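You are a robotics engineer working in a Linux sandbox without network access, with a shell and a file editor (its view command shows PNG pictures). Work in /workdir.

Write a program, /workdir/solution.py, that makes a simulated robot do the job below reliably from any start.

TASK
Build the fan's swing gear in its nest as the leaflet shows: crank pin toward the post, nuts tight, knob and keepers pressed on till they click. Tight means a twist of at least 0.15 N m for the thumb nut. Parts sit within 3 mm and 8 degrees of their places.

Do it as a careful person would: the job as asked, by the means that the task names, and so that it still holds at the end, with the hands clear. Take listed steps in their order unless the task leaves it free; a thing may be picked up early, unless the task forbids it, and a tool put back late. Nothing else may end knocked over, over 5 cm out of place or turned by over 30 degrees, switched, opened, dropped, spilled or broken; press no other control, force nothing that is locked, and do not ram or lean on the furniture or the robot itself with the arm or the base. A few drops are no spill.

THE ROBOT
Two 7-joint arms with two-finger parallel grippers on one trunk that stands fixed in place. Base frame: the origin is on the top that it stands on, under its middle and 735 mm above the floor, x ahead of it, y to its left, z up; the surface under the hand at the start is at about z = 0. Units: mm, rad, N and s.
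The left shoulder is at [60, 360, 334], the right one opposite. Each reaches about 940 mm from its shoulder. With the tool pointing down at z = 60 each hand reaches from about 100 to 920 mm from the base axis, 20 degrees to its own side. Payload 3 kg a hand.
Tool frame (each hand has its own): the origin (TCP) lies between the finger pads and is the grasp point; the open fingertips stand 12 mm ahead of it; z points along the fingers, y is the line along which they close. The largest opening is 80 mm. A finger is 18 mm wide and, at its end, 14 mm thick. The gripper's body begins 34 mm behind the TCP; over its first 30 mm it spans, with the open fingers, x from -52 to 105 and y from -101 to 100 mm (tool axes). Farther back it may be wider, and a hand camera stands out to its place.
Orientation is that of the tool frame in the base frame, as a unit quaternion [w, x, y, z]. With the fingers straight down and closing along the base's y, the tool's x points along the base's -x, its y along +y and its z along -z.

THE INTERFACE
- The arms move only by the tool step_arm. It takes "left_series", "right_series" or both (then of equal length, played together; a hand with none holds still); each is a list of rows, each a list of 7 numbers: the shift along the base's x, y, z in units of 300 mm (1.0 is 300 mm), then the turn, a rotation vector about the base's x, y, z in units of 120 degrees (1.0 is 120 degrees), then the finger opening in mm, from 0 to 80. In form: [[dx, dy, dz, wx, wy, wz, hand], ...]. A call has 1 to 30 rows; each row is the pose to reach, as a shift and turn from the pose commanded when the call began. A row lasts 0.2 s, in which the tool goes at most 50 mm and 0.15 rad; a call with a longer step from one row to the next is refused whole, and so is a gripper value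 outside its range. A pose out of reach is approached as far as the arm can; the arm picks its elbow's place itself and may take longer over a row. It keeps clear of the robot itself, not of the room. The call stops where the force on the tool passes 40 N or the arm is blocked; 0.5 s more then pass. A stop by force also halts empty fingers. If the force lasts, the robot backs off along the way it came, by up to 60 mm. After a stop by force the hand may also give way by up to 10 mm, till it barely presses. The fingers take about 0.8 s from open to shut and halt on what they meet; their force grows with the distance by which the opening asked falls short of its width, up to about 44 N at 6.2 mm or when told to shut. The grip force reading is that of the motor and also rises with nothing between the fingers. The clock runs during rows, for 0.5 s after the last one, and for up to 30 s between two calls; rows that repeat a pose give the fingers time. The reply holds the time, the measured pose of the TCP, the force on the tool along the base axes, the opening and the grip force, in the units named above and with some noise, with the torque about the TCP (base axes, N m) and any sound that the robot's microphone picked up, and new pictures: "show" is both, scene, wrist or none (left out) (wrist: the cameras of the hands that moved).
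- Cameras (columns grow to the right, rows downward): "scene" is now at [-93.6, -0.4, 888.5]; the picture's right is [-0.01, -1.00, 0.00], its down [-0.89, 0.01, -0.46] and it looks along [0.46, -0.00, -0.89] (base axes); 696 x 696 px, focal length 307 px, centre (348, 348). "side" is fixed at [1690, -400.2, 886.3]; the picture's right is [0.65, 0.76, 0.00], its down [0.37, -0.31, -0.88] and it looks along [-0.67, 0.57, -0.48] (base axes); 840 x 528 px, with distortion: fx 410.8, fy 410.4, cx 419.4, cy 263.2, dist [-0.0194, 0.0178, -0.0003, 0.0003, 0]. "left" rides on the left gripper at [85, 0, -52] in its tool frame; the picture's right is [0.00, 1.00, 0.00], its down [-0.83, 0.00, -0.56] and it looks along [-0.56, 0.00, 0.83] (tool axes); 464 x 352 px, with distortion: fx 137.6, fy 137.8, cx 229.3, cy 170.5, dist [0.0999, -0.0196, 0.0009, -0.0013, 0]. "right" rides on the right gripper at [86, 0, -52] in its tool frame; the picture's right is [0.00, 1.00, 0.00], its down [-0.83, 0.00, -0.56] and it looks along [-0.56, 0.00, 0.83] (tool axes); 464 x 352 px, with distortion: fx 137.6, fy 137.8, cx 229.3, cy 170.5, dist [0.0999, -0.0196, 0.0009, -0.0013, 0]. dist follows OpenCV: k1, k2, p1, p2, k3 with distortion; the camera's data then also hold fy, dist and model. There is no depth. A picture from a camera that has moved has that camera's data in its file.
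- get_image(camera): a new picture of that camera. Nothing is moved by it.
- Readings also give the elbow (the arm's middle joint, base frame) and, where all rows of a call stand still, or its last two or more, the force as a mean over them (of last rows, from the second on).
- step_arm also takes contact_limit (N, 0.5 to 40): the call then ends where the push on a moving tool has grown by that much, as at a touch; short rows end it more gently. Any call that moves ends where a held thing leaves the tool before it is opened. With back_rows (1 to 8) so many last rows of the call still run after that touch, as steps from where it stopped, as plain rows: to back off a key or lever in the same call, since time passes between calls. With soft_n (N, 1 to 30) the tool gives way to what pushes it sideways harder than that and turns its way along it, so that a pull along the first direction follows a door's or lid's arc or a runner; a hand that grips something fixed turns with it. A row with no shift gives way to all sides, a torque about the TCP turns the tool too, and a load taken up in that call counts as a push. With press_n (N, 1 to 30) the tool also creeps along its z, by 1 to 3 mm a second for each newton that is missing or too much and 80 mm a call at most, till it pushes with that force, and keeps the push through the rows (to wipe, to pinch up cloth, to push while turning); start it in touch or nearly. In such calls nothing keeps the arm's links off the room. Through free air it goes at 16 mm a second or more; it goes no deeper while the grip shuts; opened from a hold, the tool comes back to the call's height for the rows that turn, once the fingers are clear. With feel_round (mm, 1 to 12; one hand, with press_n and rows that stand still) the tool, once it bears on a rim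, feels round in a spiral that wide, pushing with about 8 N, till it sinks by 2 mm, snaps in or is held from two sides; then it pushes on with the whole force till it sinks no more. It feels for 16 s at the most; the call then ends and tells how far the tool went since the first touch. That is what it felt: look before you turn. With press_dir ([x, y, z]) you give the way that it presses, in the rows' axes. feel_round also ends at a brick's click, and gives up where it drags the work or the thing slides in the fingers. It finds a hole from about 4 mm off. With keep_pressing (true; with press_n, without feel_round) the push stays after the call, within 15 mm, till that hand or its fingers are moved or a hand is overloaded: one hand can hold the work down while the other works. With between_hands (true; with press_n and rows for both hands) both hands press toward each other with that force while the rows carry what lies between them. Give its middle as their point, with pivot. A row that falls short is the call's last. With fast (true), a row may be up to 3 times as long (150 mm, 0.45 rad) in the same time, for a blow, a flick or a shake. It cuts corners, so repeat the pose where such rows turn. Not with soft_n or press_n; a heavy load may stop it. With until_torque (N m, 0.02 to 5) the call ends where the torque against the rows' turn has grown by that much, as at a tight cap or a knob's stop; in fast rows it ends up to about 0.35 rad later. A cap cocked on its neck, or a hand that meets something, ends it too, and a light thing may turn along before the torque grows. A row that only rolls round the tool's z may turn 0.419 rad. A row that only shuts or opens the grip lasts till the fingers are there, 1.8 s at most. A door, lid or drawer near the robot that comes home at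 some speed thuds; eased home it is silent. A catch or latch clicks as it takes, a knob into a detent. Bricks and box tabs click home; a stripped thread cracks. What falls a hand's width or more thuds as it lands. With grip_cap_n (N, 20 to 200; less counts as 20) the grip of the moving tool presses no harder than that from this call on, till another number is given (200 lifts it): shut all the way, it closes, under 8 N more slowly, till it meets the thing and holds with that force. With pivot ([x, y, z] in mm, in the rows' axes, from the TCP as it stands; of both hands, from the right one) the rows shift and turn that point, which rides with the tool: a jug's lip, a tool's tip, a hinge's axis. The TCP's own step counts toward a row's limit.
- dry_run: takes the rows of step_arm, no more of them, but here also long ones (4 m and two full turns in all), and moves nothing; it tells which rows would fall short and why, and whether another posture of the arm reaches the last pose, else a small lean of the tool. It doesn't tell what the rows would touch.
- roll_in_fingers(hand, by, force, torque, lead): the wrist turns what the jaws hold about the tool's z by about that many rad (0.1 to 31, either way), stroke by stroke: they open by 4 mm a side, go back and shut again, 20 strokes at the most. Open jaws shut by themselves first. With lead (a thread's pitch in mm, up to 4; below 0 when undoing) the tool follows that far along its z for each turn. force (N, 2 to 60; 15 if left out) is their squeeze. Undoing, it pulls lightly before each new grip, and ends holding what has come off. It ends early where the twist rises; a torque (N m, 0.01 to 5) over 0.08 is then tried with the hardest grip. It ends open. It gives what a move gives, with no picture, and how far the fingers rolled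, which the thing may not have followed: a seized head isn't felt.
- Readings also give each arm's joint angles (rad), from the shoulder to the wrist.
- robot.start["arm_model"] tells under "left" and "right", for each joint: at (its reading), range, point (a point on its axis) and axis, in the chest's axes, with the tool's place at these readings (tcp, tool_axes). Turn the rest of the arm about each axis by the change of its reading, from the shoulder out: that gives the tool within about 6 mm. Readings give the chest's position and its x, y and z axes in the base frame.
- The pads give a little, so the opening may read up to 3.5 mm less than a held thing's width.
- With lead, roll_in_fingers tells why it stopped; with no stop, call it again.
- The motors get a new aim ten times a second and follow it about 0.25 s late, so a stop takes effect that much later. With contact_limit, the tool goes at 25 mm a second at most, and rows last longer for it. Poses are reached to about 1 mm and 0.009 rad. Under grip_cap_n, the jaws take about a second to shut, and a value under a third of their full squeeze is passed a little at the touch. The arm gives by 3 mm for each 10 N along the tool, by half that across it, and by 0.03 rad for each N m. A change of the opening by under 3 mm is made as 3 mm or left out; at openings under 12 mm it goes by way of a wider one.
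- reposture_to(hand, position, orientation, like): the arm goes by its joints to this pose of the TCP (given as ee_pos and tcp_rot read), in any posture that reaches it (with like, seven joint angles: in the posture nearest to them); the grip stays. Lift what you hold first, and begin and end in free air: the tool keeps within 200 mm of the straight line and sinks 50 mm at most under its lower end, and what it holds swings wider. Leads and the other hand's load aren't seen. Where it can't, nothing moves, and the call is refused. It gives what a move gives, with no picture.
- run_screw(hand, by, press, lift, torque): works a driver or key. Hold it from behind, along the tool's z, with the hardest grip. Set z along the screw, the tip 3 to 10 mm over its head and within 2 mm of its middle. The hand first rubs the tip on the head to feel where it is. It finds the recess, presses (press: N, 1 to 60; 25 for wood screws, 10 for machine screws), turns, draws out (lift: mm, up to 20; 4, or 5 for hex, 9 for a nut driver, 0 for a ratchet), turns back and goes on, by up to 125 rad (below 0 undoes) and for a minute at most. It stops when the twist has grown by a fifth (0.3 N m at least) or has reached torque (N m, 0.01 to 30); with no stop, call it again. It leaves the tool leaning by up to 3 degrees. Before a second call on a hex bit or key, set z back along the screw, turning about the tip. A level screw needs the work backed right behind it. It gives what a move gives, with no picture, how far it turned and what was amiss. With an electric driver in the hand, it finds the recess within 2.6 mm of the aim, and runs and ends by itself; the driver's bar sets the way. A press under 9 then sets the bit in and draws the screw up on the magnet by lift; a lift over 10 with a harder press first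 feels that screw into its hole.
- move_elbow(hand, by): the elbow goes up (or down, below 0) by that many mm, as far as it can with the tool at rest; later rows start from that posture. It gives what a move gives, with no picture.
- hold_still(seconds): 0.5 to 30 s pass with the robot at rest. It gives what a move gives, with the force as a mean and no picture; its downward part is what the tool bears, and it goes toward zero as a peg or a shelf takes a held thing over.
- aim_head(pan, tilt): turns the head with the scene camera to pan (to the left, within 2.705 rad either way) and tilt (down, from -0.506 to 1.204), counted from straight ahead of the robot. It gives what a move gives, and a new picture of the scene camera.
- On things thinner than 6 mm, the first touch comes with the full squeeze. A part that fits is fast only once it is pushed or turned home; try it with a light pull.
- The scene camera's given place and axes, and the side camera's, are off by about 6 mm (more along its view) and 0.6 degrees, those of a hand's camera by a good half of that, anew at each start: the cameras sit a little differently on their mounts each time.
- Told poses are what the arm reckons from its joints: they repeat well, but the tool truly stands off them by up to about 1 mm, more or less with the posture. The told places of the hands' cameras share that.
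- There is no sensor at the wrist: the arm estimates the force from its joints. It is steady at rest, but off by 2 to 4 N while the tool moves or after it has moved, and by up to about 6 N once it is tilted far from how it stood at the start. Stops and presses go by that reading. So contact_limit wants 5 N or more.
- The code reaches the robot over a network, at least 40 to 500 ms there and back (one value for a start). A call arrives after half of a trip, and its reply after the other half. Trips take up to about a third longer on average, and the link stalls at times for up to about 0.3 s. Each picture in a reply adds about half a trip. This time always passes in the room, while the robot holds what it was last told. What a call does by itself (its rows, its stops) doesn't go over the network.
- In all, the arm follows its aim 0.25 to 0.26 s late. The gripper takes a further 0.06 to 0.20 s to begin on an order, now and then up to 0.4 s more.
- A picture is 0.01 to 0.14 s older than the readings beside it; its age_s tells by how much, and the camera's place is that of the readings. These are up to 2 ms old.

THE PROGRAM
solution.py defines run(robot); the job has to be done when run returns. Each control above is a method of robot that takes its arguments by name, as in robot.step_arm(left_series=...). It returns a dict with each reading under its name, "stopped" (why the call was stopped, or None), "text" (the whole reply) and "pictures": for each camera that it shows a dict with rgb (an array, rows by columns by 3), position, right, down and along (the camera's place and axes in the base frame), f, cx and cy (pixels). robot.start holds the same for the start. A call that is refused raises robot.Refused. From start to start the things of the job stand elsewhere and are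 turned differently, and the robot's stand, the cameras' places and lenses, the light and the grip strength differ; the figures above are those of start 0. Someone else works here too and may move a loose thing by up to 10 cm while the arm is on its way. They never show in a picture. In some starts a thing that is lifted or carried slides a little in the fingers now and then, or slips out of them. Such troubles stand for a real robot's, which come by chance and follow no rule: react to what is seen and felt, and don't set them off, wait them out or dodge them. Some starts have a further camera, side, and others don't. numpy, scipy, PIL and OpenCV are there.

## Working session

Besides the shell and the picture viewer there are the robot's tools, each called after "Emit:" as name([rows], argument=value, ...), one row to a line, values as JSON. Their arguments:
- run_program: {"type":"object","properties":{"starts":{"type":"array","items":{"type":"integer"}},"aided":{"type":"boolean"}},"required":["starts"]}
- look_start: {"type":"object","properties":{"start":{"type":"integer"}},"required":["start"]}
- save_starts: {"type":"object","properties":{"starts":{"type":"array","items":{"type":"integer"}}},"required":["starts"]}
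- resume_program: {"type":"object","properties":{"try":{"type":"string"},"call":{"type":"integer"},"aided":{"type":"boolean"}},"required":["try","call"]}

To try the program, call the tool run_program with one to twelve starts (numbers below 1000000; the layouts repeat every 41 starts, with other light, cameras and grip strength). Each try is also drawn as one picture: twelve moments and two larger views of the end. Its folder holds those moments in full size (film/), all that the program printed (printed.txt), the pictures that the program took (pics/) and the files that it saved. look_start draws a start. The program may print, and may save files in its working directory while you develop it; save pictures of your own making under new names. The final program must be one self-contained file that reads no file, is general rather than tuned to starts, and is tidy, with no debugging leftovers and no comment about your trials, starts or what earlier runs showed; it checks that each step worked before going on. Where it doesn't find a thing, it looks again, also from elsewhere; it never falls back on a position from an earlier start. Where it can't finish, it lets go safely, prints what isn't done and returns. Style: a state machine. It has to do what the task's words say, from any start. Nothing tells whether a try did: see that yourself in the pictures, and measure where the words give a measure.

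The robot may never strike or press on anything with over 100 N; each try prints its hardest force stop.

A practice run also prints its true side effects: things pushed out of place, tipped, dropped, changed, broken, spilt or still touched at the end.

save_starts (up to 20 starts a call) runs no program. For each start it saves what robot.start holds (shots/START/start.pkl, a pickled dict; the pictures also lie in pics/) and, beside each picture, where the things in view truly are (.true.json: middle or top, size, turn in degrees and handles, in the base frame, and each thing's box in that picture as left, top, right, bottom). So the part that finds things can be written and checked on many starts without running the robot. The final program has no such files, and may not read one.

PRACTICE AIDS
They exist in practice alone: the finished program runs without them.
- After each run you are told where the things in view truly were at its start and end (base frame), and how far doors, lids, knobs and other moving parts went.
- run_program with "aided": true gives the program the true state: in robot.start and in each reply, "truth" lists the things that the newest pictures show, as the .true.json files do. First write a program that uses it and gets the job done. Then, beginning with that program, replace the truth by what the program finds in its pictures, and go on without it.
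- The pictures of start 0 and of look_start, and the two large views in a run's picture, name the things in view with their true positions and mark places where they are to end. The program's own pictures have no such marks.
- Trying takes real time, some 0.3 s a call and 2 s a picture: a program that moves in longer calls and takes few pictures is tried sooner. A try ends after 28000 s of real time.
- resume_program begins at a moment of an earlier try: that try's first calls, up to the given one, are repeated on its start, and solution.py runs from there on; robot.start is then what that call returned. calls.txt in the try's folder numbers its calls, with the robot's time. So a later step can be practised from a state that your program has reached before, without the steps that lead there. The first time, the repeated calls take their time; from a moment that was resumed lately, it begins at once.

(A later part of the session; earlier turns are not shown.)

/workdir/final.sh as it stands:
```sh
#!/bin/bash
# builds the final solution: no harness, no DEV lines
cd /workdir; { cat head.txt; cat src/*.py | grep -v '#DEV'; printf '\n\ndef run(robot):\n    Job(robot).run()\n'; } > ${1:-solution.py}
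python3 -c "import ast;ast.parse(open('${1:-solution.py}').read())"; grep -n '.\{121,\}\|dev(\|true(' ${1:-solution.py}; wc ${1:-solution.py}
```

```bash
cd /workdir && for r in 028_start8 029_start17 031_start46 032_start95; do echo == $r; tail -1 runs/$r/printed.txt | cut -c1-200; grep -n "fit thumb nut\|plan.*False" runs/$r/dev.txt | cut -c1-170 | tail -9; done
```

```text
== 028_start8
step 10 t 5193 cpu 1136 ['4 dropped on purpose', '3 dropped on purpose', '5 dropped on purpose', 'e worm gear is not in its seat', 'e worm gear is not in its seat', 'e worm gear is not in its seat', '
370:  plan 20.12 False right [ 352.46 -105.76   27.42] yaw 33 lean -0 -> [280.11 -49.86  27.42] yaw 30 lean -0
421:  plan 20.51 False left [ 353.47 -106.61   27.42] yaw -128 lean 0 -> [440.11 -50.27  27.42] yaw -30 lean 0
433:  plan 13.73 False left [442.05 -45.29  26.86] yaw -117 lean -22 -> [444.29 -50.27  28.94] yaw -0 lean 30
465:  fit thumb nut [347.44 -88.45  18.9 ] [-0.  0. -1.] 180 [1.71 0.88 0.67] [(([347., -89.,  19.]), 123.0, 180), (([ 209., -355.,   19.]), -19.0, 0)]
500:  plan 9.97 False left [ 209.86 -355.17   26.27] yaw 150 lean -7 -> [ 348.92 -249.65   26.27] yaw -30 lean -7
510:  fit thumb nut [ 349.11 -249.5    18.83] [0. 0. 1.] 0 [1.68 0.88 0.81] [(([347., -89.,  19.]), 123.0, 180), (([ 349., -250.,   19.]), 160.0, 0)]
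570:  plan 10.41 False left [ 300.59 -120.1    26.86] yaw 129 lean -23 -> [276.86 -61.72  30.12] yaw -150 lean 53
870:  fit thumb nut [347.32 -89.08  17.66] [ 0. -0. -1.] -117 [1.67 0.7  0.64] [(([347., -89.,  19.]), 123.0, 180), (([ 349., -250.,   19.]), 160.0, 0)]
900:  fit thumb nut [ 349.19 -250.64   18.92] [0. 0. 1.] 0 [1.68 0.86 0.73] [(([347., -89.,  19.]), 123.0, 180), (([ 349., -250.,   19.]), 160.0, 0)]
== 029_start17
step 9 t 1590 cpu 504 ['9 the right arm did not get through: stopped in ro', '9 no grip on the thumb nut', '9 no grip on the thumb nut', '9 no grip on the thumb nut', '9 no grip on the thumb nut', '9 
255:  plan 17.47 False right [ 190.9  -394.82   19.96] yaw -8 lean 44 -> [ 383.   -350.04   31.27] yaw 0 lean 53
269:  fit thumb nut [ 176.18 -393.59    9.  ] [ 0. -0. -1.] -18 [1.61 0.81 0.64] [(([401., -50.,  66.]), 150.0, 0), (([ 175., -394.,    7.]), -137.0, 180)]
277:  fit thumb nut [ 175.2  -394.63    8.19] [ 0. -0. -1.] 147 [1.8  0.85 0.73] [(([401., -50.,  66.]), 150.0, 0), (([ 175., -394.,    7.]), -137.0, 180)]
285:  fit thumb nut [ 174.97 -394.68    7.89] [ 0. -0. -1.] -23 [1.76 0.84 0.71] [(([401., -50.,  66.]), 150.0, 0), (([ 175., -394.,    7.]), -137.0, 180)]
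293:  fit thumb nut [ 174.8  -394.53    7.98] [-0.  0. -1.] -180 [1.75 0.83 0.7 ] [(([401., -50.,  66.]), 150.0, 0), (([ 175., -394.,    7.]), -137.0, 180)]
301:  fit thumb nut [ 174.91 -394.56    8.16] [ 0. -0. -1.] 146 [1.73 0.84 0.71] [(([401., -50.,  66.]), 150.0, 0), (([ 175., -394.,    7.]), -137.0, 180)]
309:  fit thumb nut [ 174.9  -394.47    7.49] [ 0. -0. -1.] -180 [1.78 0.84 0.73] [(([401., -50.,  66.]), 150.0, 0), (([ 175., -394.,    7.]), -137.0, 180)]
317:  fit thumb nut [ 174.97 -394.47    7.87] [ 0.  0. -1.] 51 [1.77 0.85 0.72] [(([401., -50.,  66.]), 150.0, 0), (([ 175., -394.,    7.]), -137.0, 180)]
325:  fit thumb nut [ 175.05 -394.54    7.99] [ 0. -0. -1.] -180 [1.79 0.85 0.74] [(([401., -50.,  66.]), 150.0, 0), (([ 175., -394.,    7.]), -137.0, 180)]
== 031_start46
step 8 t 925 cpu 30 []
5:  fit thumb nut [ 280.48 -238.52   19.08] [-0.  0. -1.] -85 [1.59 0.89 0.52] [(([153., -77.,   7.]), -1.0, 0), (([ 281., -239.,   19.]), 1.0, 180)]
7:  plan 24.92 False risk 1.1 right [ 285.02 -237.26   27.16] yaw 15 lean 53 -> [ 394.39 -227.07   30.91] yaw 120 lean -30
18:  fit thumb nut [ 391.71 -221.52   23.81] [-0.5   0.87 -0.  ] 30 [1.61 0.86 0.76] [(([153., -77.,   7.]), -1.0, 0), (([ 392., -221.,   24.]), 30.0, 90)]
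20:  plan 9.61 False risk 0.5 right [ 388.62 -216.2    29.09] yaw 120 lean 37 -> [ 391.29 -221.71   27.82] yaw 120 lean -30
30:  fit thumb nut [ 391.79 -222.75   18.57] [0. 0. 1.] 0 [1.77 0.89 0.87] [(([153., -77.,   7.]), -1.0, 0), (([ 392., -222.,   19.]), -42.0, 0)]
== 032_start95
step 14 t 1837 cpu 244 ['8 the left arm did not get through: stopped in row', '8 the left arm was stopped: stopped (left hand): t', '9 the thumb nut is not where it was']
28:  fit thumb nut [ 176.04 -231.6     7.33] [0. 0. 1.] 60 [1.72 0.85 0.72] [(([ 202., -147.,   19.]), -147.0, 0), (([ 176., -231.,    7.]), -31.0, 0)]
234:  fit thumb nut [ 200.71 -147.03   19.39] [0. 0. 1.] 3 [1.48 0.9  0.67] [(([ 201., -146.,   19.]), -145.0, 0), (([ 176., -231.,    7.]), -31.0, 0)]
250:  fit thumb nut [432.19 -18.17  19.07] [ 0. -0. -1.] -180 [1.64 0.87 0.59] [(([432., -18.,  19.]), 125.0, 180), (([ 176., -231.,    7.]), -31.0, 0)]
287:  plan 26.98 False risk 1.0 right [433.71 -20.81  27.96] yaw 120 lean -30 -> [ 425.78 -117.04   31.31] yaw -120 lean 45
298:  fit thumb nut [ 426.53 -111.31   24.44] [ 0.5   0.86 -0.  ] -30 [1.47 0.72 0.72] [(([ 427., -112.,   24.]), -30.0, 90), (([401.,  50.,  66.]), 100.0, 0)]
300:  plan 14.2 False risk 1.7 left [ 429.61 -108.93   32.99] yaw -120 lean -7 -> [ 427.66 -113.77   29.74] yaw -120 lean 45
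310:  fit thumb nut [ 427.49 -114.28   19.49] [0. 0. 1.] 128 [1.68 0.78 0.83] [(([ 427., -114.,   19.]), 36.0, 0), (([401.,  50.,  66.]), 100.0, 0)]
321:  fit thumb nut [441.64 -44.1   19.16] [0. 0. 1.] 0 [1.65 0.87 0.7 ] [(([442., -44.,  19.]), 51.0, 0), (([401.,  50.,  66.]), 100.0, 0)]
431:  plan 4.63 False risk 0.6 right [ 389.76 -384.89   14.09] yaw 90 lean 0 -> [ 453.57 -243.6    26.09] yaw 30 lean 0
```

```bash
cd /workdir && ./final.sh && python3 - <<'E'
import ast,re,collections
src=open('solution.py').read(); t=ast.parse(src)
names=collections.Counter()
for n in ast.walk(t):
    if isinstance(n,ast.Name) and isinstance(n.ctx,ast.Load): names[n.id]+=1
    if isinstance(n,ast.Attribute) and isinstance(n.ctx,ast.Load): names[n.attr]+=1
defs=set()
for n in ast.walk(t):
    if isinstance(n,(ast.FunctionDef,ast.ClassDef)): defs.add(n.name)
    if isinstance(n,ast.Name) and isinstance(n.ctx,ast.Store): defs.add(n.id)
    if isinstance(n,ast.Attribute) and isinstance(n.ctx,ast.Store): defs.add(n.attr)
    if isinstance(n,ast.alias): defs.add((n.asname or n.name).split('.')[0])
    if isinstance(n,ast.arg): defs.add(n.arg)
print('unused',sorted(d for d in defs if not names[d] and not d.startswith('__')))
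import builtins
print('undefined',sorted({n.id for n in ast.walk(t) if isinstance(n,ast.Name) and isinstance(n.ctx,ast.Load)}-defs-set(dir(builtins))))
E
grep -n "open(\|pickle\|truth\|start [0-9]\|trial" solution.py; sed -n 1,480p solution.py
```

```text
  2452  14103 118570 solution.py
unused ['_']
undefined ['trouble']
"""Builds the fan's swing gear in its nest, in the order of the leaflet.

The hand cameras are calibrated on the gear case, and the loose parts are mapped by fitting their models
to pictures. Each step then runs through the states of Job:

    choose -> approach -> grip -> carry -> align -> insert -> (screw, tighten | press) -> release -> verify

A part that cannot go straight to its seat is first put down for a new grip, raked into the open, or freed
of a neighbour. A step that fails leads to recover, which clears the hand and looks for the part again.
Lengths are in mm and angles in rad.
"""
from collections import Counter, defaultdict, namedtuple
from contextlib import suppress
from functools import cached_property, lru_cache, partial
from itertools import islice, product

import cv2
import numpy as np
from scipy import ndimage
from scipy.spatial import ConvexHull
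from scipy.spatial.transform import Rotation

HANDS = ('left', 'right')
OTHER = {'left': 'right', 'right': 'left'}
UP = np.array([0.0, 0.0, 1.0])
DOWN = np.diag([-1.0, 1.0, -1.0])


class Trouble(Exception):
    """A step did not work; the state machine decides what to do about it."""


class NoView(Trouble):
    """No camera can be brought to see a place."""


# ---------------------------------------------------------------- geometry

def vec(*values):
    return np.array(values, float)


def unit(v):
    return v / np.maximum(np.linalg.norm(v, axis=-1, keepdims=True), 1e-9)


def rad(degrees):
    return np.radians(degrees)


def wrap(angle):
    return (angle + np.pi) % (2 * np.pi) - np.pi


def turn_about(angle, i, j):
    matrix = np.zeros(np.shape(angle) + (3, 3)) + np.eye(3)
    matrix[..., i, i] = matrix[..., j, j] = np.cos(angle)
    matrix[..., j, i] = np.sin(angle)
    matrix[..., i, j] = -np.sin(angle)
    return matrix


def rot_y(angle):
    return turn_about(angle, 2, 0)


def rot_z(angle):
    return turn_about(angle, 0, 1)


def rot_vec(v):
    return Rotation.from_rotvec(v).as_matrix()


def rot_log(matrix):
    return Rotation.from_matrix(matrix).as_rotvec()


class Pose:
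    """A rigid placement: pose @ pose composes, pose(points) maps points."""

    def __init__(self, p=(0, 0, 0), R=np.eye(3)):
        self.p, self.R = np.array(p, float), np.array(R, float)

    def __matmul__(self, other):
        return Pose(self(other.p), self.R @ other.R)

    def __call__(self, points):
        return np.asarray(points, float) @ self.R.T + self.p

    def inv(self):
        return Pose(-self.p @ self.R, self.R.T)

    def shifted(self, by):
        return Pose(self.p + by, self.R)

    def raised(self, by):
        return self.shifted(UP * by)

    def turned(self, R, about):
        return Pose(about + R @ (self.p - about), R @ self.R)

    @property
    def axis(self):
        return self.R[:, 2]

    @property
    def yaw(self):
        return float(np.arctan2(self.R[1, 0], self.R[0, 0]))


def tool_pose(p, yaw, lean=0.0):
    """Fingers down at p. At yaw 0 the camera looks ahead; a positive lean lifts the camera."""
    return Pose(p, rot_z(yaw) @ rot_y(lean) @ DOWN)


def tool_yaw(tool):
    return float(np.arctan2(-tool.R[0, 1], tool.R[1, 1]))


def angle_between(a, b):
    return float(np.arccos(np.clip(a @ b, -1, 1)))


def best_of(results):
    """The cheapest of some (cost, result) pairs, of which any may be None."""
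    return min(filter(None, results), key=lambda pair: pair[0], default=None)


def cheapest(options, extra_cost, slack=0.3, patience=120):
    """Branch and bound over (cost, option) pairs. extra_cost(option) gives (more cost, result) or None."""
    best_cost, best, left = np.inf, None, np.inf
    for cost, option in sorted(options, key=lambda pair: pair[0]):
        left -= 1
        if cost + slack >= best_cost or left < 0:
            break
        found = extra_cost(option)
        if found is not None and cost + found[0] < best_cost:
            best_cost, best, left = cost + found[0], found[1], patience
    return None if best is None else (best_cost, best)


# ---------------------------------------------------------------- the arms' kinematics
# Joint angles are those of the readings. The left arm is the right one's mirror image.

MIRROR = {'right': vec(1, 1, 1), 'left': vec(1, -1, 1)}
SHOULDER = vec(60, -360, 334)
JOINT_LOW = vec(-2.862, -1.728, -2.862, 0.105, -2.862, -0.576, -3.648)
JOINT_HIGH = vec(2.862, 1.728, 2.862, 3.037, 2.862, 3.124, 2.077)
UPPER_ARM, FOREARM, ELBOW_OFFSET, WRIST_OFFSET, HAND_LENGTH = 316.0, 384.0, 82.5, 88.0, 207.0

# Capsules round the links: frame, one end, other end, radius, number of spheres that stand for it.
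TRUNK_LINKS = [('base', (0, 0, -334), (0, 0, -50), 60, 7), ('shoulder', (0, -62, 0), (0, 62, 0), 58, 4),
               ('upper', (0, 0, 96), (0, 0, 246), 60, 4)]
ELBOW_LINKS = [('elbow', (0, -58, 0), (0, 58, 0), 55, 3), ('forearm', (0, 0, -310), (0, 0, -210), 57, 3)]
WRIST_LINKS = [('forearm', (0, 80, -200), (0, 80, -20), 32, 6), ('forearm', (0, -10, 0), (0, 70, 0), 48, 3),
               ('tool', (0, 0, -252), (0, 0, -140), 44, 4)]
HAND_LINKS = [('tool', (0, -73, -62), (0, 73, -62), 36, 6), ('tool', (78, 0, -69), (78, 0, -69), 33, 1),
              ('tool', (-12, 0, -85), (-12, 0, -59), 46, 2), ('tool', (0, -28, 8), (0, 28, 8), 12, 4)]
LINKS = TRUNK_LINKS + ELBOW_LINKS + WRIST_LINKS + HAND_LINKS
RADII = np.concatenate([[link[3]] * link[4] for link in LINKS]).astype(float)
HAND_SPHERES = np.vstack([np.linspace(a, b, n) for _, a, b, _, n in HAND_LINKS])
ELBOW_FROM, WRIST_FROM, HAND_FROM = np.cumsum(
    [sum(link[4] for link in group) for group in (TRUNK_LINKS, ELBOW_LINKS, WRIST_LINKS)])


def link_frames(q):
    """Origin and axes of each link of the right arm, for one or many postures."""
    q = np.asarray(q, float)
    shoulder = rot_z(q[..., 0]) @ rot_y(q[..., 1])
    upper = shoulder @ rot_z(q[..., 2])
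    elbow = upper @ rot_y(q[..., 3])
    forearm = elbow @ rot_z(q[..., 4])
    wrist = forearm @ rot_y(q[..., 5])
    at_elbow = SHOULDER + upper @ vec(ELBOW_OFFSET, 0, UPPER_ARM)
    at_wrist = at_elbow + elbow @ vec(-ELBOW_OFFSET, 0, FOREARM)
    at_shoulder = SHOULDER + 0 * at_elbow
    return {'base': (at_shoulder, np.eye(3) + 0 * upper), 'shoulder': (at_shoulder, shoulder),
            'upper': (at_shoulder, upper), 'elbow': (at_elbow, elbow), 'forearm': (at_wrist, forearm),
            'tool': (at_wrist + wrist @ vec(-WRIST_OFFSET, 0, HAND_LENGTH), wrist @ rot_z(q[..., 6]))}


def forward(hand, q):
    """Position and axes of the tool."""
    p, R = link_frames(q)['tool']
    return p * MIRROR[hand], R * np.outer(MIRROR[hand], MIRROR[hand])


def arm_spheres(hand, q):
    frames = link_frames(q)
    centres = [frames[frame][0][..., None, :] + np.linspace(a, b, n) @ np.swapaxes(frames[frame][1], -1, -2)
               for frame, a, b, _, n in LINKS]
    return np.concatenate(centres, -2) * MIRROR[hand]


def postures(hand, tool, step=0.04):
    """All postures that reach a tool pose, in closed form, sampled along the last joint."""
    p, R = tool.p * MIRROR[hand], tool.R * np.outer(MIRROR[hand], MIRROR[hand])
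    q7 = np.arange(JOINT_LOW[6], JOINT_HIGH[6], step)
    wrist = R @ rot_z(-q7)
    line = p - HAND_LENGTH * R[:, 2] + WRIST_OFFSET * wrist[:, :, 0] - SHOULDER
    span, line = np.linalg.norm(line, axis=1), unit(line)
    upper, fore = np.hypot(ELBOW_OFFSET, UPPER_ARM), np.hypot(ELBOW_OFFSET, FOREARM)
    upper_bend, fore_bend = np.arctan2(ELBOW_OFFSET, UPPER_ARM), np.arctan2(ELBOW_OFFSET, FOREARM)
    across, along = (line * wrist[:, :, 0]).sum(1), line @ R[:, 2]
    found = []
    with np.errstate(invalid='ignore'):
        q4 = np.pi + upper_bend + fore_bend - np.arccos((upper ** 2 + fore ** 2 - span ** 2) / (2 * upper * fore))
        off_line = np.arccos((fore ** 2 + span ** 2 - upper ** 2) / (2 * fore * span)) + fore_bend
        for wrist_side in (1, -1):
            q6 = -np.arctan2(across, along) - wrist_side * np.arccos(np.cos(off_line) / np.hypot(across, along))
            forearm = wrist @ rot_y(-q6)
            z = forearm[:, :, 2]
            x = -unit(line - z * (line * z).sum(1)[:, None])
            y = np.cross(z, x)
            q5 = np.arctan2((forearm[:, :, 0] * y).sum(1), (forearm[:, :, 0] * x).sum(1))
            arm = np.stack([x, y, z], -1) @ rot_y(-q4)
            for side in (1, -1):
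                q1 = np.arctan2(side * arm[:, 1, 2], side * arm[:, 0, 2])
                q3 = np.arctan2(side * arm[:, 2, 1], -side * arm[:, 2, 0])
                found.append(np.stack([q1, side * np.arccos(arm[:, 2, 2]), q3, q4, q5, wrap(q6), q7], 1))
        found = np.vstack(found)
        return found[((found > JOINT_LOW) & (found < JOINT_HIGH)).all(1)]


def jacobian(hand, q):
    """Tool twist per joint, with 300 mm counted as one radian."""
    p, R = forward(hand, q + np.vstack([np.zeros(7), 1e-4 * np.eye(7)]))
    return np.hstack([(p[1:] - p[0]) / 300, rot_log(R[1:] @ R[0].T)]).T / 1e-4


def follow(hand, q, goal):
    """The postures along a straight tool move made with the least joint motion, or None."""
    path = [np.array(q, float)]
    for _ in range(80):
        p, R = forward(hand, path[-1])
        twist = np.r_[(goal.p - p) / 300, rot_log(goal.R @ R.T)]
        size = np.linalg.norm(twist)
        if size < 2e-3:
        J = jacobian(hand, path[-1])
        step = J.T @ np.linalg.solve(J @ J.T + 1e-5 * np.eye(6), twist * min(1, 0.08 / size))
        if np.abs(step).max() > 0.6:
            break
        path.append(path[-1] + step)
    return None


def joint_margin(q):
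    return np.minimum(q - JOINT_LOW, JOINT_HIGH - q).min(-1)


def sphere_gap(a, radii_a, b, radii_b):
    distance = np.linalg.norm(a[..., :, None, :] - b[..., None, :, :], axis=-1)
    return (distance - radii_a[:, None] - radii_b).min((-1, -2))


# ---------------------------------------------------------------- shapes

class Cylinder:
    """An upright cylinder with an optional bore."""

    def __init__(self, radius, z0, z1, at=(0, 0), bore=0.0):
        self.radius, self.z0, self.z1, self.at, self.bore = radius, z0, z1, vec(*at), bore
        self.holes = [(*at, bore)] if bore else []

    def distance(self, points):
        r = np.hypot(points[..., 0] - self.at[0], points[..., 1] - self.at[1])
        out = np.maximum(r - self.radius, self.bore - r) if self.bore else r - self.radius
        along = np.maximum(self.z0 - points[..., 2], points[..., 2] - self.z1)
        return np.hypot(np.maximum(out, 0), np.maximum(along, 0)) + np.minimum(np.maximum(out, along), 0)

    def creases(self):
        return [circle(r, (*self.at, z)) for r in (self.radius, self.bore) if r for z in (self.z0, self.z1)]

    @cached_property
    def hull(self):
        return np.vstack([circle(self.radius, (*self.at, z))[0][::2] for z in (self.z0, self.z1)])

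    def outline(self, eye):
        x, y = eye[:2] - self.at
        sides = np.arctan2(y, x) + vec(1, -1) * np.arccos(self.radius / max(self.radius, np.hypot(x, y)))
        feet = self.at + self.radius * np.stack([np.cos(sides), np.sin(sides)], 1)
        return [segment((*foot, self.z0), (*foot, self.z1)) for foot in feet]


class Box:
    """A box along the axes, with optional upright holes given as (x, y, radius)."""

    def __init__(self, x, y, z, holes=()):
        self.low, self.high = np.sort(np.array([x, y, z], float)).T
        self.z0, self.z1, self.holes = self.low[2], self.high[2], holes

    def distance(self, points):
        out = np.maximum(self.low - points, points - self.high)
        distance = np.linalg.norm(np.maximum(out, 0), axis=-1) + np.minimum(out.max(-1), 0)
        for x, y, radius in self.holes:
            distance = np.maximum(distance, radius - np.hypot(points[..., 0] - x, points[..., 1] - y))
        return distance

    def creases(self):
        corners = [np.where(pick, self.high, self.low) for pick in np.ndindex(2, 2, 2)]
        sides = [segment(corners[i], corners[i + bit]) for bit in (1, 2, 4) for i in range(8) if not i & bit]
        return sides + [circle(radius, (x, y, self.high[2])) for x, y, radius in self.holes]

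    @cached_property
    def hull(self):
        return self.grid(40)

    def outline(self, eye):
        return []

    def grid(self, spacing):
        """Points on its faces."""
        axes = [np.linspace(a, b, int((b - a) / spacing) + 2) for a, b in zip(self.low, self.high)]
        points = np.stack(np.meshgrid(*axes), -1).reshape(-1, 3)
        return points[self.distance(points) > -0.01]


def circle(radius, centre):
    a = np.linspace(0, 2 * np.pi, int(np.clip(6 * radius, 16, 64)), endpoint=False)
    return (centre + radius * np.stack([np.cos(a), np.sin(a), 0 * a], 1),
            np.stack([-np.sin(a), np.cos(a), 0 * a], 1))


def segment(a, b):
    a, b = vec(*a), vec(*b)
    count = int(min(np.linalg.norm(b - a) / 1.5, 32))
    along = (np.arange(count)[:, None] + 0.5) / max(count, 1)
    return a + along * (b - a), 0 * along + unit(b - a)


def peepholes(solid, eye):
    """For each hole through a solid, the points round what an eye sees through it."""
    for x, y, radius in solid.holes:
        ends = np.array([circle(radius, (x, y, z))[0] for z in (solid.z0, solid.z1)])
        crossing = ends + (eye - ends) * (ends[::-1] - ends)[..., 2:] / ((eye - ends)[..., 2:] + 1e-6)
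        through = np.linalg.norm(crossing[..., :2] - (x, y), axis=-1) < radius
        if through.sum() > 2:
            yield ends[through]


def joined(curves):
    return np.vstack([p for p, _ in curves]), np.vstack([t for _, t in curves])


class Shape:
    """A union of solids, with the edges that a camera can see of it."""

    def __init__(self, *solids):
        self.solids = solids

    def distance(self, points):
        return np.min([solid.distance(points) for solid in self.solids], 0)

    def all_creases(self):
        return joined([curve for solid in self.solids for curve in solid.creases()])

    def is_crease(self, points, tangents):
        """False where the solids join flush, or the point lies inside."""
        u = unit(np.cross(tangents, (0.3, 0.5, 0.8)))
        a = np.linspace(0, 2 * np.pi, 16, endpoint=False)[:, None, None]
        share = (self.distance(points + 0.3 * (np.cos(a) * u + np.sin(a) * np.cross(tangents, u))) < 0).mean(0)
        return (np.abs(share - 0.5) > 0.15) & (share < 0.9) & (share > 0.1)

    @cached_property
    def creases(self):
        points, tangents = self.all_creases()
        keep = self.is_crease(points, tangents)
        return points[keep], tangents[keep]

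    @cached_property
    def centre(self):
        return (self.creases[0].min(0) + self.creases[0].max(0)) / 2

    @cached_property
    def radius(self):
        return np.linalg.norm(self.creases[0] - self.centre, axis=1).max()

    @cached_property
    def undersides(self):
        """The directions that point down when it lies on a flat top."""
        return ConvexHull(np.vstack([solid.hull for solid in self.solids] + [self.creases[0]])).equations[:, :3]

    def edges(self, eye):
        return joined([self.creases] + [curve for solid in self.solids for curve in solid.outline(eye)])


class Body:
    """A shape at a pose."""

    def __init__(self, shape, pose, colour='grey'):
        self.shape, self.pose, self.colour = shape, pose, colour

    @property
    def centre(self):
        return self.pose(self.shape.centre)

    @property
    def points(self):
        return self.pose(self.shape.creases[0])

    def distance(self, points):
        return self.shape.distance(self.pose.inv()(points))

    def laid_down(self):
        """The nearest pose in which it would lie on a flat top."""
        normals = self.shape.undersides @ self.pose.R.T
        down = normals[normals[:, 2].argmin()]
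        return self.pose.turned(rot_vec(unit(np.cross(UP, down)) * angle_between(down, -UP)), self.centre)

    def gap(self, points, limit):
        """The least distance to some points, up to a limit."""
        for axis, middle in enumerate(self.centre):
            points = points[np.abs(points[:, axis] - middle) < self.shape.radius + limit]
        return self.distance(points).min(initial=limit) if len(points) else limit

    def hides(self, points, eye):
        """Which points lie behind this body as seen from eye."""
        points, eye = self.pose.inv()(points), self.pose.inv()(eye)
        toward, length = unit(eye - points), np.linalg.norm(eye - points, axis=1)
        travelled, hidden = np.full(len(points), 1.2), np.zeros(len(points), bool)
        live = np.flatnonzero(np.linalg.norm(np.cross(self.shape.centre - points, toward), axis=1) < self.shape.radius)
        while len(live):
            gap = self.shape.distance(points[live] + travelled[live, None] * toward[live])
            hidden[live] = gap < -0.15
            travelled[live] += np.maximum(gap, 1.5)
            live = live[~hidden[live] & (travelled[live] < length[live] - 25)]
        return hidden


FINGERTIP = 12.0


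def hand_solids(opening):
    """The gripper in its tool frame: body, camera, the lump opposite it, and the fingers."""
    solids = [Box((-30, 30), (-101, 101), (-100, -34)), Box((70, 98), (-20, 20), (-75, -51)),
              Box((-52, -30), (-20, 20), (-90, -44))]
    for side in (1, -1):
        for x, y, z in ((9, (0, 14), (-6, FINGERTIP)), (10, (3, 22), (-20, -6)), (11, (6, 27), (-34, -20))):
            solids.append(Box((-x, x), side * (opening / 2 + vec(*y)), z))
    return solids


def fingertips(opening):
    return list(product((-9, 9), (-opening / 2 - 14, opening / 2 + 14), [FINGERTIP]))


@lru_cache
def hand_corners(opening):
    return np.vstack([box.grid(1000) for box in hand_solids(opening)])


@lru_cache
def hand_points(opening):
    """Points on the gripper's surface, in its tool frame."""
    solids = hand_solids(opening)
    return np.vstack([box.grid(6) for box in solids[:3]] + [box.grid(4) for box in solids[3:]])


# ---------------------------------------------------------------- the parts
# The board's frame has its origin in the middle of the board's top; the case's frame is the same while
# the case sits in its nest. The post is toward -y. Each round part has its axis along its own z.

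BOARD_TOP, WALL_Y = 12.0, -660.0
SPINDLE_Y, AXLE_Y, CRANK_Y, POST_Y, SLOT_Y, STUD_X, CRANK_THROW = 32.0, 6.0, -24.0, -88.0, 51.4, 41.0, 7.0
SIDES = (1, -1)

CASE = Shape(
    Box((-29, 29), (-53, 63), (0, 12), holes=[(0, y, 2.7) for y in (SPINDLE_Y, AXLE_Y, CRANK_Y)]),
    Box((-29, 29), (-53, -50), (12, 26)), Box((-29, 29), (60, 63), (12, 26)), Box((-11, 11), (-99, -53), (0, 8)),
    Cylinder(6, 8, 52, (0, POST_Y)), Cylinder(2.9, 52, 66, (0, POST_Y)),
    *[Box((26 * s, 29 * s), y, (12, top)) for s in SIDES
      for y, top in (((-53, 46.9), 26), ((46.9, 55.9), 17.2), ((55.9, 63), 26))],
    *[Cylinder(r, z0, z1, (STUD_X * s, 0)) for s in SIDES for r, z0, z1 in ((8, 0, 45), (2.7, 45, 61))])
FIXTURES = [
    Shape(Box((-20, 20), (63.5, 77), (0, 10)), Box((-15, 15), (-113, -99.5), (0, 10)),
          *[Box((29.5 * s, 43 * s), y, (0, 10)) for s in SIDES for y in ((-50, -18), (8, 40))]),
    Shape(*[Box((x - 1.5, x + 1.5), (158, 182), (0, 15)) for x in (-88, -31)]),
    *[Shape(Box((x - 13, x + 13), (y - 13, y + 13), (0, 9))) for x, y in ((-90, 250), (-90, 320), (30, 240))],
```

```bash
cd /workdir && cp solution.py dev/keep/final_B.py && rm -rf dev/keep/src_B && cp -r src dev/keep/src_B && md5sum solution.py
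```

```text
71e4b1a28ff4a5fed4b12c01dd8d3739  solution.py
```

Emit:
run_program(starts=[40,428,429,430,431,432,433,434,435,436])

```text
start 40: the program ran to its end; ended at 1542 s after 634 calls; force stops 0; side effects: none; picture: runs/045_start40/film.png
truly, at the start (base frame, mm): worm shaft middle [294.0, 170.0, 26.0], turned -90.0 degrees; clutch spindle middle [270.0, 250.0, 44.0], turned -90.0 degrees; idler gear middle [453.0, 270.0, 23.0], turned 139.0 degrees; crank gear middle [335.0, 359.0, 44.0], turned 103.0 degrees; worm gear middle [446.0, 197.0, 20.0], turned 43.0 degrees; gear case lid middle [464.0, -295.0, 23.0], turned -84.0 degrees; swing link middle [335.0, -200.0, 23.0], turned -90.0 degrees; thumb nut middle [238.0, -150.0, 19.0], turned 16.0 degrees; thumb nut middle [212.0, -303.0, 19.0], turned 129.0 degrees; pull knob middle [241.0, -366.0, 21.0], turned 56.0 degrees; link keeper middle [333.0, -390.0, 18.0], turned 7.0 degrees; link keeper middle [408.0, -408.0, 18.0], turned 108.0 degrees; swing gear leaflet middle [638.0, -11.0, 133.0], turned -91.0 degrees; gear case middle [360.0, -18.0, 45.0], turned -90.0 degrees; swing gear board middle [360.0, 0.0, 14.0], turned -90.0 degrees
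truly, at the end (base frame, mm): worm shaft middle [354.0, 51.0, 33.0], turned -90.0 degrees; clutch spindle middle [360.0, 32.0, 47.0], turned -78.0 degrees; crank gear middle [360.0, -24.0, 47.0], turned -89.0 degrees; gear case lid middle [361.0, 5.0, 49.0], turned -90.0 degrees; swing link middle [360.0, -59.0, 67.0], turned -90.0 degrees; thumb nut middle [401.0, 0.0, 66.0], turned 4.0 degrees; thumb nut middle [319.0, 0.0, 66.0], turned -60.0 degrees; pull knob middle [360.0, 32.0, 79.0], turned 166.0 degrees; link keeper middle [360.0, -88.0, 75.0], turned 27.0 degrees; link keeper middle [360.0, -31.0, 75.0], turned 145.0 degrees
The swing gear is built.

start 428: the program ran to its end; ended at 1530 s after 660 calls; force stops 0; side effects: none; picture: runs/045_start428/film.png
truly, at the start (base frame, mm): worm shaft middle [244.0, 270.0, 26.0], turned -90.0 degrees; clutch spindle middle [220.0, 350.0, 44.0], turned -90.0 degrees; idler gear middle [293.0, 430.0, 23.0], turned -123.0 degrees; crank gear middle [408.0, 365.0, 44.0], turned -82.0 degrees; worm gear middle [419.0, 148.0, 20.0], turned -50.0 degrees; gear case lid middle [380.0, -125.0, 23.0], turned -90.0 degrees; swing link middle [285.0, -100.0, 23.0], turned -90.0 degrees; thumb nut middle [233.0, -177.0, 19.0], turned 14.0 degrees; thumb nut middle [12.0, -233.0, 7.0], turned -150.0 degrees; pull knob middle [219.0, -348.0, 9.0], turned 140.0 degrees; swing gear leaflet middle [582.0, 100.0, 133.0], turned -90.0 degrees
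truly, at the end (base frame, mm): worm shaft middle [304.0, 151.0, 33.0], turned -89.0 degrees; idler gear middle [310.0, 105.0, 35.0], turned -116.0 degrees; crank gear middle [310.0, 76.0, 47.0], turned -88.0 degrees; gear case lid middle [310.0, 105.0, 49.0], turned -90.0 degrees; swing link middle [311.0, 40.0, 67.0], turned -90.0 degrees; thumb nut middle [351.0, 100.0, 66.0], turned 7.0 degrees; thumb nut middle [269.0, 99.0, 66.0], turned 120.0 degrees; pull knob middle [310.0, 132.0, 79.0], turned 142.0 degrees; link keeper middle [311.0, 12.0, 75.0], turned 28.0 degrees; link keeper middle [311.0, 69.0, 75.0], turned -26.0 degrees
The swing gear is built.

start 429: the program ran to its end; ended at 1526 s after 638 calls; force stops 0; side effects: none; picture: runs/045_start429/film.png
truly, at the start (base frame, mm): worm shaft middle [294.0, 220.0, 26.0], turned -90.0 degrees; clutch spindle middle [270.0, 300.0, 44.0], turned -90.0 degrees; idler axle middle [270.0, 370.0, 32.0], turned -90.0 degrees; idler gear middle [367.0, 405.0, 23.0], turned 31.0 degrees; crank gear middle [332.0, 299.0, 44.0], turned -66.0 degrees; worm gear middle [474.0, 141.0, 20.0], turned -127.0 degrees; clutch spring middle [234.0, -122.0, 17.0], turned -7.0 degrees; gear case lid middle [414.0, -241.0, 23.0], turned -1.0 degrees; swing link middle [335.0, -150.0, 23.0], turned -90.0 degrees; thumb nut middle [291.0, -252.0, 19.0], turned 48.0 degrees; pull knob middle [251.0, -255.0, 21.0], turned -85.0 degrees; link keeper middle [410.0, -312.0, 18.0], turned 162.0 degrees; link keeper middle [449.0, -317.0, 18.0], turned -100.0 degrees; swing gear leaflet middle [635.0, 33.0, 133.0], turned -90.0 degrees; gear case middle [360.0, 32.0, 45.0], turned -90.0 degrees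; swing gear board middle [360.0, 50.0, 14.0], turned -90.0 degrees
truly, at the end (base frame, mm): worm shaft middle [356.0, 102.0, 33.0], turned -91.0 degrees; clutch spindle middle [360.0, 83.0, 47.0], turned -72.0 degrees; idler axle middle [360.0, 57.0, 35.0], turned -173.0 degrees; idler gear middle [360.0, 57.0, 35.0], turned 40.0 degrees; crank gear middle [360.0, 26.0, 47.0], turned -90.0 degrees; worm gear middle [360.0, 82.0, 38.0], turned -58.0 degrees; clutch spring middle [360.0, 82.0, 51.0], turned -56.0 degrees; gear case lid middle [360.0, 55.0, 49.0], turned -91.0 degrees; swing link middle [360.0, -9.0, 67.0], turned -90.0 degrees; thumb nut middle [401.0, 50.0, 66.0], turned 34.0 degrees; thumb nut middle [319.0, 51.0, 66.0], turned 53.0 degrees; pull knob middle [360.0, 83.0, 79.0], turned -106.0 degrees; link keeper middle [360.0, 19.0, 75.0], turned -153.0 degrees; link keeper middle [359.0, -38.0, 75.0], turned -53.0 degrees
Step 1: the right arm did not get through: stopped in row 4 (right hand): the held thing left the tool; the commanded pose is now the measured one
Step 13: the left arm did not get through: stopped in row 4 (left hand): the held thing left the tool; the commanded pose is now the measured one
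The swing gear is built.

start 430: the program ran to its end; ended at 1495 s after 648 calls; force stops 0; side effects: none; picture: runs/045_start430/film.png
truly, at the start (base frame, mm): worm shaft middle [294.0, 220.0, 26.0], turned -90.0 degrees; clutch spindle middle [270.0, 300.0, 44.0], turned -90.0 degrees; idler gear middle [340.0, 448.0, 23.0], turned -169.0 degrees; crank gear middle [457.0, 307.0, 44.0], turned -94.0 degrees; worm gear middle [490.0, 10.0, 20.0], turned 143.0 degrees; gear case lid middle [430.0, -175.0, 23.0], turned -90.0 degrees; swing link middle [335.0, -150.0, 23.0], turned -90.0 degrees; thumb nut middle [300.0, -205.0, 19.0], turned 102.0 degrees; thumb nut middle [226.0, -394.0, 7.0], turned -166.0 degrees; pull knob middle [207.0, -304.0, 21.0], turned -126.0 degrees; link keeper middle [368.0, -254.0, 18.0], turned -171.0 degrees; link keeper middle [428.0, -390.0, 6.0], turned 90.0 degrees; swing gear leaflet middle [632.0, 50.0, 133.0], turned -90.0 degrees; gear case middle [360.0, 32.0, 45.0], turned -90.0 degrees; swing gear board middle [360.0, 50.0, 14.0], turned -90.0 degrees
truly, at the end (base frame, mm): worm shaft middle [355.0, 101.0, 33.0], turned -90.0 degrees; clutch spindle middle [361.0, 82.0, 47.0], turned -71.0 degrees; idler gear middle [360.0, 56.0, 35.0], turned -179.0 degrees; crank gear middle [360.0, 26.0, 47.0], turned -89.0 degrees; gear case lid middle [361.0, 55.0, 49.0], turned -91.0 degrees; swing link middle [360.0, -10.0, 67.0], turned -91.0 degrees; thumb nut middle [401.0, 50.0, 66.0], turned 56.0 degrees; thumb nut middle [319.0, 50.0, 66.0], turned -141.0 degrees; pull knob middle [361.0, 82.0, 79.0], turned 14.0 degrees; link keeper middle [361.0, 19.0, 75.0], turned 139.0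 degrees; link keeper middle [360.0, -38.0, 75.0], turned 90.0 degrees
Step 8: the lid is not where it was
Step 8: the right arm was stopped: stopped (right hand): the held thing left the tool; the commanded pose is now the measured one
Step 8: the left arm did not get through: stopped in row 4 (left hand): the held thing left the tool; the commanded pose is now the measured one
The swing gear is built.

start 431: the program ran to its end; ended at 1750 s after 724 calls; force stops 0; side effects: none; picture: runs/045_start431/film.png
truly, at the start (base frame, mm): worm shaft middle [295.0, 220.0, 26.0], turned -90.0 degrees; clutch spindle middle [270.0, 300.0, 44.0], turned -90.0 degrees; idler gear middle [339.0, 427.0, 23.0], turned 27.0 degrees; crank gear middle [351.0, 328.0, 44.0], turned 89.0 degrees; worm gear middle [488.0, 162.0, 20.0], turned 42.0 degrees; gear case lid middle [454.0, -255.0, 23.0], turned -162.0 degrees; swing link middle [335.0, -150.0, 23.0], turned -90.0 degrees; thumb nut middle [111.0, -111.0, 7.0], turned -33.0 degrees; thumb nut middle [279.0, -366.0, 19.0], turned 82.0 degrees; pull knob middle [187.0, -332.0, 9.0], turned -77.0 degrees; link keeper middle [422.0, -350.0, 18.0], turned -13.0 degrees; link keeper middle [360.0, -360.0, 18.0], turned -116.0 degrees; swing gear leaflet middle [632.0, 50.0, 133.0], turned -90.0 degrees; gear case middle [360.0, 32.0, 45.0], turned -90.0 degrees; swing gear board middle [360.0, 50.0, 14.0], turned -90.0 degrees
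truly, at the end (base frame, mm): worm shaft middle [354.0, 100.0, 33.0], turned -90.0 degrees; clutch spindle middle [359.0, 82.0, 47.0], turned -71.0 degrees; crank gear middle [360.0, 26.0, 47.0], turned -89.0 degrees; gear case lid middle [360.0, 55.0, 49.0], turned -90.0 degrees; swing link middle [360.0, -10.0, 67.0], turned -90.0 degrees; thumb nut middle [401.0, 50.0, 66.0], turned 131.0 degrees; thumb nut middle [319.0, 50.0, 66.0], turned 26.0 degrees; pull knob middle [359.0, 82.0, 79.0], turned -76.0 degrees; link keeper middle [360.0, 19.0, 75.0], turned 28.0 degrees; link keeper middle [360.0, -38.0, 75.0], turned -120.0 degrees
Step 5: the right arm was stopped: stopped (right hand): the held thing left the tool; the commanded pose is now the measured one
The swing gear is built.

start 432: the program ran to its end; ended at 1697 s after 610 calls; force stops 0; side effects: none; picture: runs/045_start432/film.png
truly, at the start (base frame, mm): worm shaft middle [295.0, 220.0, 26.0], turned -90.0 degrees; clutch spindle middle [270.0, 300.0, 44.0], turned -90.0 degrees; idler gear middle [422.0, 353.0, 23.0], turned 50.0 degrees; crank gear middle [350.0, 404.0, 44.0], turned 111.0 degrees; worm gear middle [442.0, 264.0, 20.0], turned 93.0 degrees; gear case lid middle [430.0, -175.0, 23.0], turned -90.0 degrees; swing link middle [335.0, -150.0, 23.0], turned -90.0 degrees; thumb nut middle [54.0, -145.0, 7.0], turned -54.0 degrees; thumb nut middle [217.0, -222.0, 19.0], turned 28.0 degrees; link keeper middle [402.0, -275.0, 18.0], turned -80.0 degrees; link keeper middle [396.0, -361.0, 18.0], turned 76.0 degrees; swing gear leaflet middle [632.0, 50.0, 133.0], turned -90.0 degrees; gear case middle [360.0, 32.0, 45.0], turned -90.0 degrees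; swing gear board middle [360.0, 50.0, 14.0], turned -90.0 degrees
truly, at the end (base frame, mm): worm shaft middle [354.0, 101.0, 33.0], turned -90.0 degrees; idler gear middle [360.0, 56.0, 35.0], turned 49.0 degrees; crank gear middle [360.0, 26.0, 47.0], turned -88.0 degrees; worm gear middle [360.0, 82.0, 38.0], turned 43.0 degrees; gear case lid middle [360.0, 55.0, 49.0], turned -91.0 degrees; swing link middle [360.0, -10.0, 67.0], turned -91.0 degrees; thumb nut middle [319.0, 50.0, 66.0], turned 155.0 degrees; thumb nut middle [401.0, 49.0, 66.0], turned 87.0 degrees; pull knob middle [360.0, 82.0, 79.0], turned -81.0 degrees; link keeper middle [360.0, 19.0, 75.0], turned -130.0 degrees; link keeper middle [360.0, -38.0, 75.0], turned 120.0 degrees
The swing gear is built.

start 433: the program ran to its end; ended at 1476 s after 641 calls; force stops 0; side effects: none; picture: runs/045_start433/film.png
truly, at the start (base frame, mm): worm shaft middle [294.0, 120.0, 26.0], turned -90.0 degrees; clutch spindle middle [270.0, 200.0, 44.0], turned -90.0 degrees; idler gear middle [401.0, 297.0, 23.0], turned -163.0 degrees; crank gear middle [342.0, 215.0, 44.0], turned 15.0 degrees; worm gear middle [478.0, -149.0, 20.0], turned 38.0 degrees; gear case lid middle [454.0, -352.0, 23.0], turned 173.0 degrees; swing link middle [335.0, -250.0, 23.0], turned -90.0 degrees; thumb nut middle [276.0, -183.0, 19.0], turned 81.0 degrees; thumb nut middle [229.0, -328.0, 19.0], turned -177.0 degrees; pull knob middle [219.0, -491.0, 9.0], turned 12.0 degrees; link keeper middle [468.0, -272.0, 18.0], turned 103.0 degrees; link keeper middle [379.0, -437.0, 18.0], turned 136.0 degrees; swing gear leaflet middle [632.0, -50.0, 133.0], turned -90.0 degrees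; gear case middle [360.0, -68.0, 45.0], turned -90.0 degrees; swing gear board middle [360.0, -50.0, 14.0], turned -90.0 degrees
truly, at the end (base frame, mm): worm shaft middle [354.0, 1.0, 33.0], turned -91.0 degrees; clutch spindle middle [360.0, -19.0, 47.0], turned -79.0 degrees; crank gear middle [360.0, -74.0, 47.0], turned -91.0 degrees; gear case lid middle [360.0, -45.0, 49.0], turned -91.0 degrees; swing link middle [360.0, -110.0, 67.0], turned -91.0 degrees; thumb nut middle [401.0, -51.0, 66.0], turned 25.0 degrees; thumb nut middle [319.0, -50.0, 66.0], turned -7.0 degrees; pull knob middle [360.0, -19.0, 79.0], turned 143.0 degrees; link keeper middle [360.0, -81.0, 75.0], turned 42.0 degrees; link keeper middle [360.0, -138.0, 75.0], turned -179.0 degrees
Step 8: the lid is not where it was
The swing gear is built.

start 434: the program ran to its end; ended at 1525 s after 633 calls; force stops 0; side effects: none; picture: runs/045_start434/film.png
truly, at the start (base frame, mm): worm shaft middle [294.0, 220.0, 26.0], turned -90.0 degrees; clutch spindle middle [270.0, 300.0, 44.0], turned -90.0 degrees; idler gear middle [458.0, 409.0, 23.0], turned -26.0 degrees; crank gear middle [422.0, 276.0, 44.0], turned 115.0 degrees; worm gear middle [485.0, -22.0, 20.0], turned -146.0 degrees; gear case lid middle [438.0, -239.0, 23.0], turned 81.0 degrees; swing link middle [335.0, -150.0, 23.0], turned -90.0 degrees; thumb nut middle [217.0, -80.0, 19.0], turned -151.0 degrees; thumb nut middle [225.0, -276.0, 19.0], turned -179.0 degrees; pull knob middle [278.0, -245.0, 21.0], turned 96.0 degrees; link keeper middle [348.0, -341.0, 18.0], turned -41.0 degrees; link keeper middle [418.0, -402.0, 6.0], turned 26.0 degrees; swing gear leaflet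 middle [632.0, 64.0, 133.0], turned -90.0 degrees; gear case middle [360.0, 32.0, 45.0], turned -90.0 degrees; swing gear board middle [360.0, 50.0, 14.0], turned -90.0 degrees
truly, at the end (base frame, mm): worm shaft middle [354.0, 100.0, 33.0], turned -90.0 degrees; clutch spindle middle [360.0, 82.0, 47.0], turned -73.0 degrees; idler gear middle [360.0, 55.0, 35.0], turned -26.0 degrees; crank gear middle [360.0, 25.0, 47.0], turned -92.0 degrees; gear case lid middle [361.0, 55.0, 49.0], turned -90.0 degrees; swing link middle [360.0, -10.0, 67.0], turned -90.0 degrees; thumb nut middle [401.0, 49.0, 66.0], turned -161.0 degrees; thumb nut middle [319.0, 50.0, 66.0], turned -31.0 degrees; pull knob middle [360.0, 82.0, 79.0], turned 96.0 degrees; link keeper middle [360.0, 18.0, 75.0], turned -91.0 degrees; link keeper middle [360.0, -38.0, 75.0], turned 45.0 degrees
Step 6: the worm gear is not where it was
The swing gear is built.

start 435: the program ran to its end; ended at 1570 s after 611 calls; force stops 0; side effects: none; picture: runs/045_start435/film.png
truly, at the start (base frame, mm): worm shaft middle [294.0, 220.0, 26.0], turned -90.0 degrees; clutch spindle middle [270.0, 300.0, 44.0], turned -90.0 degrees; idler gear middle [387.0, 449.0, 23.0], turned 5.0 degrees; crank gear middle [455.0, 327.0, 44.0], turned -110.0 degrees; worm gear middle [497.0, 9.0, 20.0], turned -60.0 degrees; gear case lid middle [426.0, -210.0, 23.0], turned 71.0 degrees; swing link middle [335.0, -150.0, 23.0], turned -90.0 degrees; thumb nut middle [263.0, -95.0, 19.0], turned 113.0 degrees; thumb nut middle [206.0, -249.0, 19.0], turned 151.0 degrees; pull knob middle [270.0, -393.0, 9.0], turned 89.0 degrees; link keeper middle [398.0, -312.0, 18.0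], turned 170.0 degrees; swing gear leaflet middle [632.0, 50.0, 133.0], turned -90.0 degrees; gear case middle [360.0, 32.0, 45.0], turned -90.0 degrees; swing gear board middle [360.0, 50.0, 14.0], turned -90.0 degrees
truly, at the end (base frame, mm): worm shaft middle [354.0, 100.0, 33.0], turned -90.0 degrees; clutch spindle middle [360.0, 81.0, 47.0], turned -79.0 degrees; idler gear middle [360.0, 56.0, 35.0], turned 5.0 degrees; crank gear middle [360.0, 26.0, 47.0], turned -90.0 degrees; gear case lid middle [361.0, 55.0, 49.0], turned -90.0 degrees; swing link middle [360.0, -10.0, 67.0], turned -91.0 degrees; thumb nut middle [401.0, 50.0, 66.0], turned 152.0 degrees; thumb nut middle [319.0, 49.0, 66.0], turned -73.0 degrees; pull knob middle [360.0, 81.0, 79.0], turned 31.0 degrees; link keeper middle [360.0, -38.0, 75.0], turned 123.0 degrees; link keeper middle [360.0, 18.0, 75.0], turned -133.0 degrees
The swing gear is built.

start 436: the program ran to its end; ended at 1514 s after 638 calls; force stops 1, the hardest at 40 N; side effects: none; picture: runs/045_start436/film.png
truly, at the start (base frame, mm): worm shaft middle [294.0, 220.0, 26.0], turned -90.0 degrees; clutch spindle middle [270.0, 300.0, 44.0], turned -90.0 degrees; idler gear middle [473.0, 308.0, 23.0], turned 165.0 degrees; crank gear middle [363.0, 428.0, 44.0], turned -112.0 degrees; worm gear middle [485.0, 167.0, 20.0], turned 104.0 degrees; gear case lid middle [437.0, -285.0, 23.0], turned 79.0 degrees; swing link middle [335.0, -150.0, 23.0], turned -90.0 degrees; thumb nut middle [298.0, -321.0, 19.0], turned -16.0 degrees; thumb nut middle [187.0, -415.0, 7.0], turned -2.0 degrees; pull knob middle [165.0, -229.0, 9.0], turned -36.0 degrees; link keeper middle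 [496.0, -190.0, 18.0], turned 178.0 degrees; swing gear leaflet middle [632.0, 50.0, 133.0], turned -90.0 degrees; gear case middle [360.0, 32.0, 45.0], turned -90.0 degrees; swing gear board middle [360.0, 50.0, 14.0], turned -90.0 degrees
truly, at the end (base frame, mm): worm shaft middle [355.0, 102.0, 33.0], turned -91.0 degrees; crank gear middle [360.0, 26.0, 47.0], turned -89.0 degrees; gear case lid middle [360.0, 56.0, 49.0], turned -91.0 degrees; swing link middle [359.0, -9.0, 67.0], turned -91.0 degrees; thumb nut middle [401.0, 50.0, 66.0], turned -8.0 degrees; thumb nut middle [319.0, 51.0, 66.0], turned 48.0 degrees; pull knob middle [360.0, 83.0, 79.0], turned 54.0 degrees; link keeper middle [360.0, 19.0, 75.0], turned -142.0 degrees; link keeper middle [359.0, -38.0, 75.0], turned -65.0 degrees
The swing gear is built.
```

```bash
cd /workdir; cat /tmp/sheet.py; ls runs/045_start436 runs/045_start436/film; cat runs/045_start436/printed.txt; grep -n -i "stop\|force" runs/045_start436/calls.txt | head
```

```text
import sys,glob,json,re,cv2,numpy as np
sys.path.insert(0,'/workdir/dev'); import view as V
run=sys.argv[1]; boards=dict((int(a.split(':')[0]),float(a.split(':')[1])) for a in sys.argv[2:])
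def load(f):
    d=json.load(open(f)); 
    for k in ('position','right','down','along'): d[k]=np.array(d[k])
    d['rgb']=cv2.imread(f[:-5]+'.png')[...,::-1].copy(); return d
pre,end=[],[]
for s,by in boards.items():
    fs=sorted([f for f in glob.glob(f'/workdir/runs/{run}_start{s}/pics/*.json') if 'true' not in f and ('left' in f or 'right' in f)],key=lambda f:int(f.split('/')[-1].split('_')[0]))
    c=np.array([360,by+32,42.]); near=[]
    for f in fs:
        d=json.load(open(f)); v=c-d['position']; 
        if np.linalg.norm(v)<175 and v@np.array(d['along'])/np.linalg.norm(v)>0.7: near.append(f)
    green=[]
    for f in near:
        im,_=V.vcam(load(f),c,16,60,1.0); im=im[:60,:60].astype(float)
        g=((im[...,1]>1.25*im[...,0])&(im[...,1]>1.25*im[...,2])).mean()
        if g>0.08: green.append(f)
    row=[]
    for f in green[-2:]:
        im,_=V.vcam(load(f),c-(0,16,0),48,300,1.1); im=np.ascontiguousarray(im[:300,:300]); cv2.putText(im,f'{s} {f.split("/")[-1][:-5]}',(4,16),0,.5,(255,255,255),1); row.append(im)
    pre.append(np.vstack(row))
    c=np.array([360,by-15,65.]); near=[f for f in fs if np.linalg.norm(c-json.load(open(f))['position'])<200]
    row=[]
    for f in near[-3:-1]:
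        im,_=V.vcam(load(f),c,85,300,1.1); im=np.ascontiguousarray(im[:300,:300]); cv2.putText(im,f'{s} {f.split("/")[-1][:-5]}',(4,16),0,.5,(255,255,255),1); row.append(im)
    end.append(np.vstack(row))
for n,L in (('pre',pre),('end',end)):
    while len(L)%5: L.append(0*L[0])
    cv2.imwrite(f'/tmp/{n}.png',np.vstack([np.hstack(L[i:i+5]) for i in range(0,len(L),5)]))
runs/045_start436:
calls.txt
film
film.png
pics
printed.txt
solution.py

runs/045_start436/film:
00_0s.png
01_49s.png
02_93s.png
03_155s.png
04_222s.png
05_312s.png
06_433s.png
07_605s.png
08_848s.png
09_1124s.png
10_1317s.png
11_1514s.png
The swing gear is built.
```

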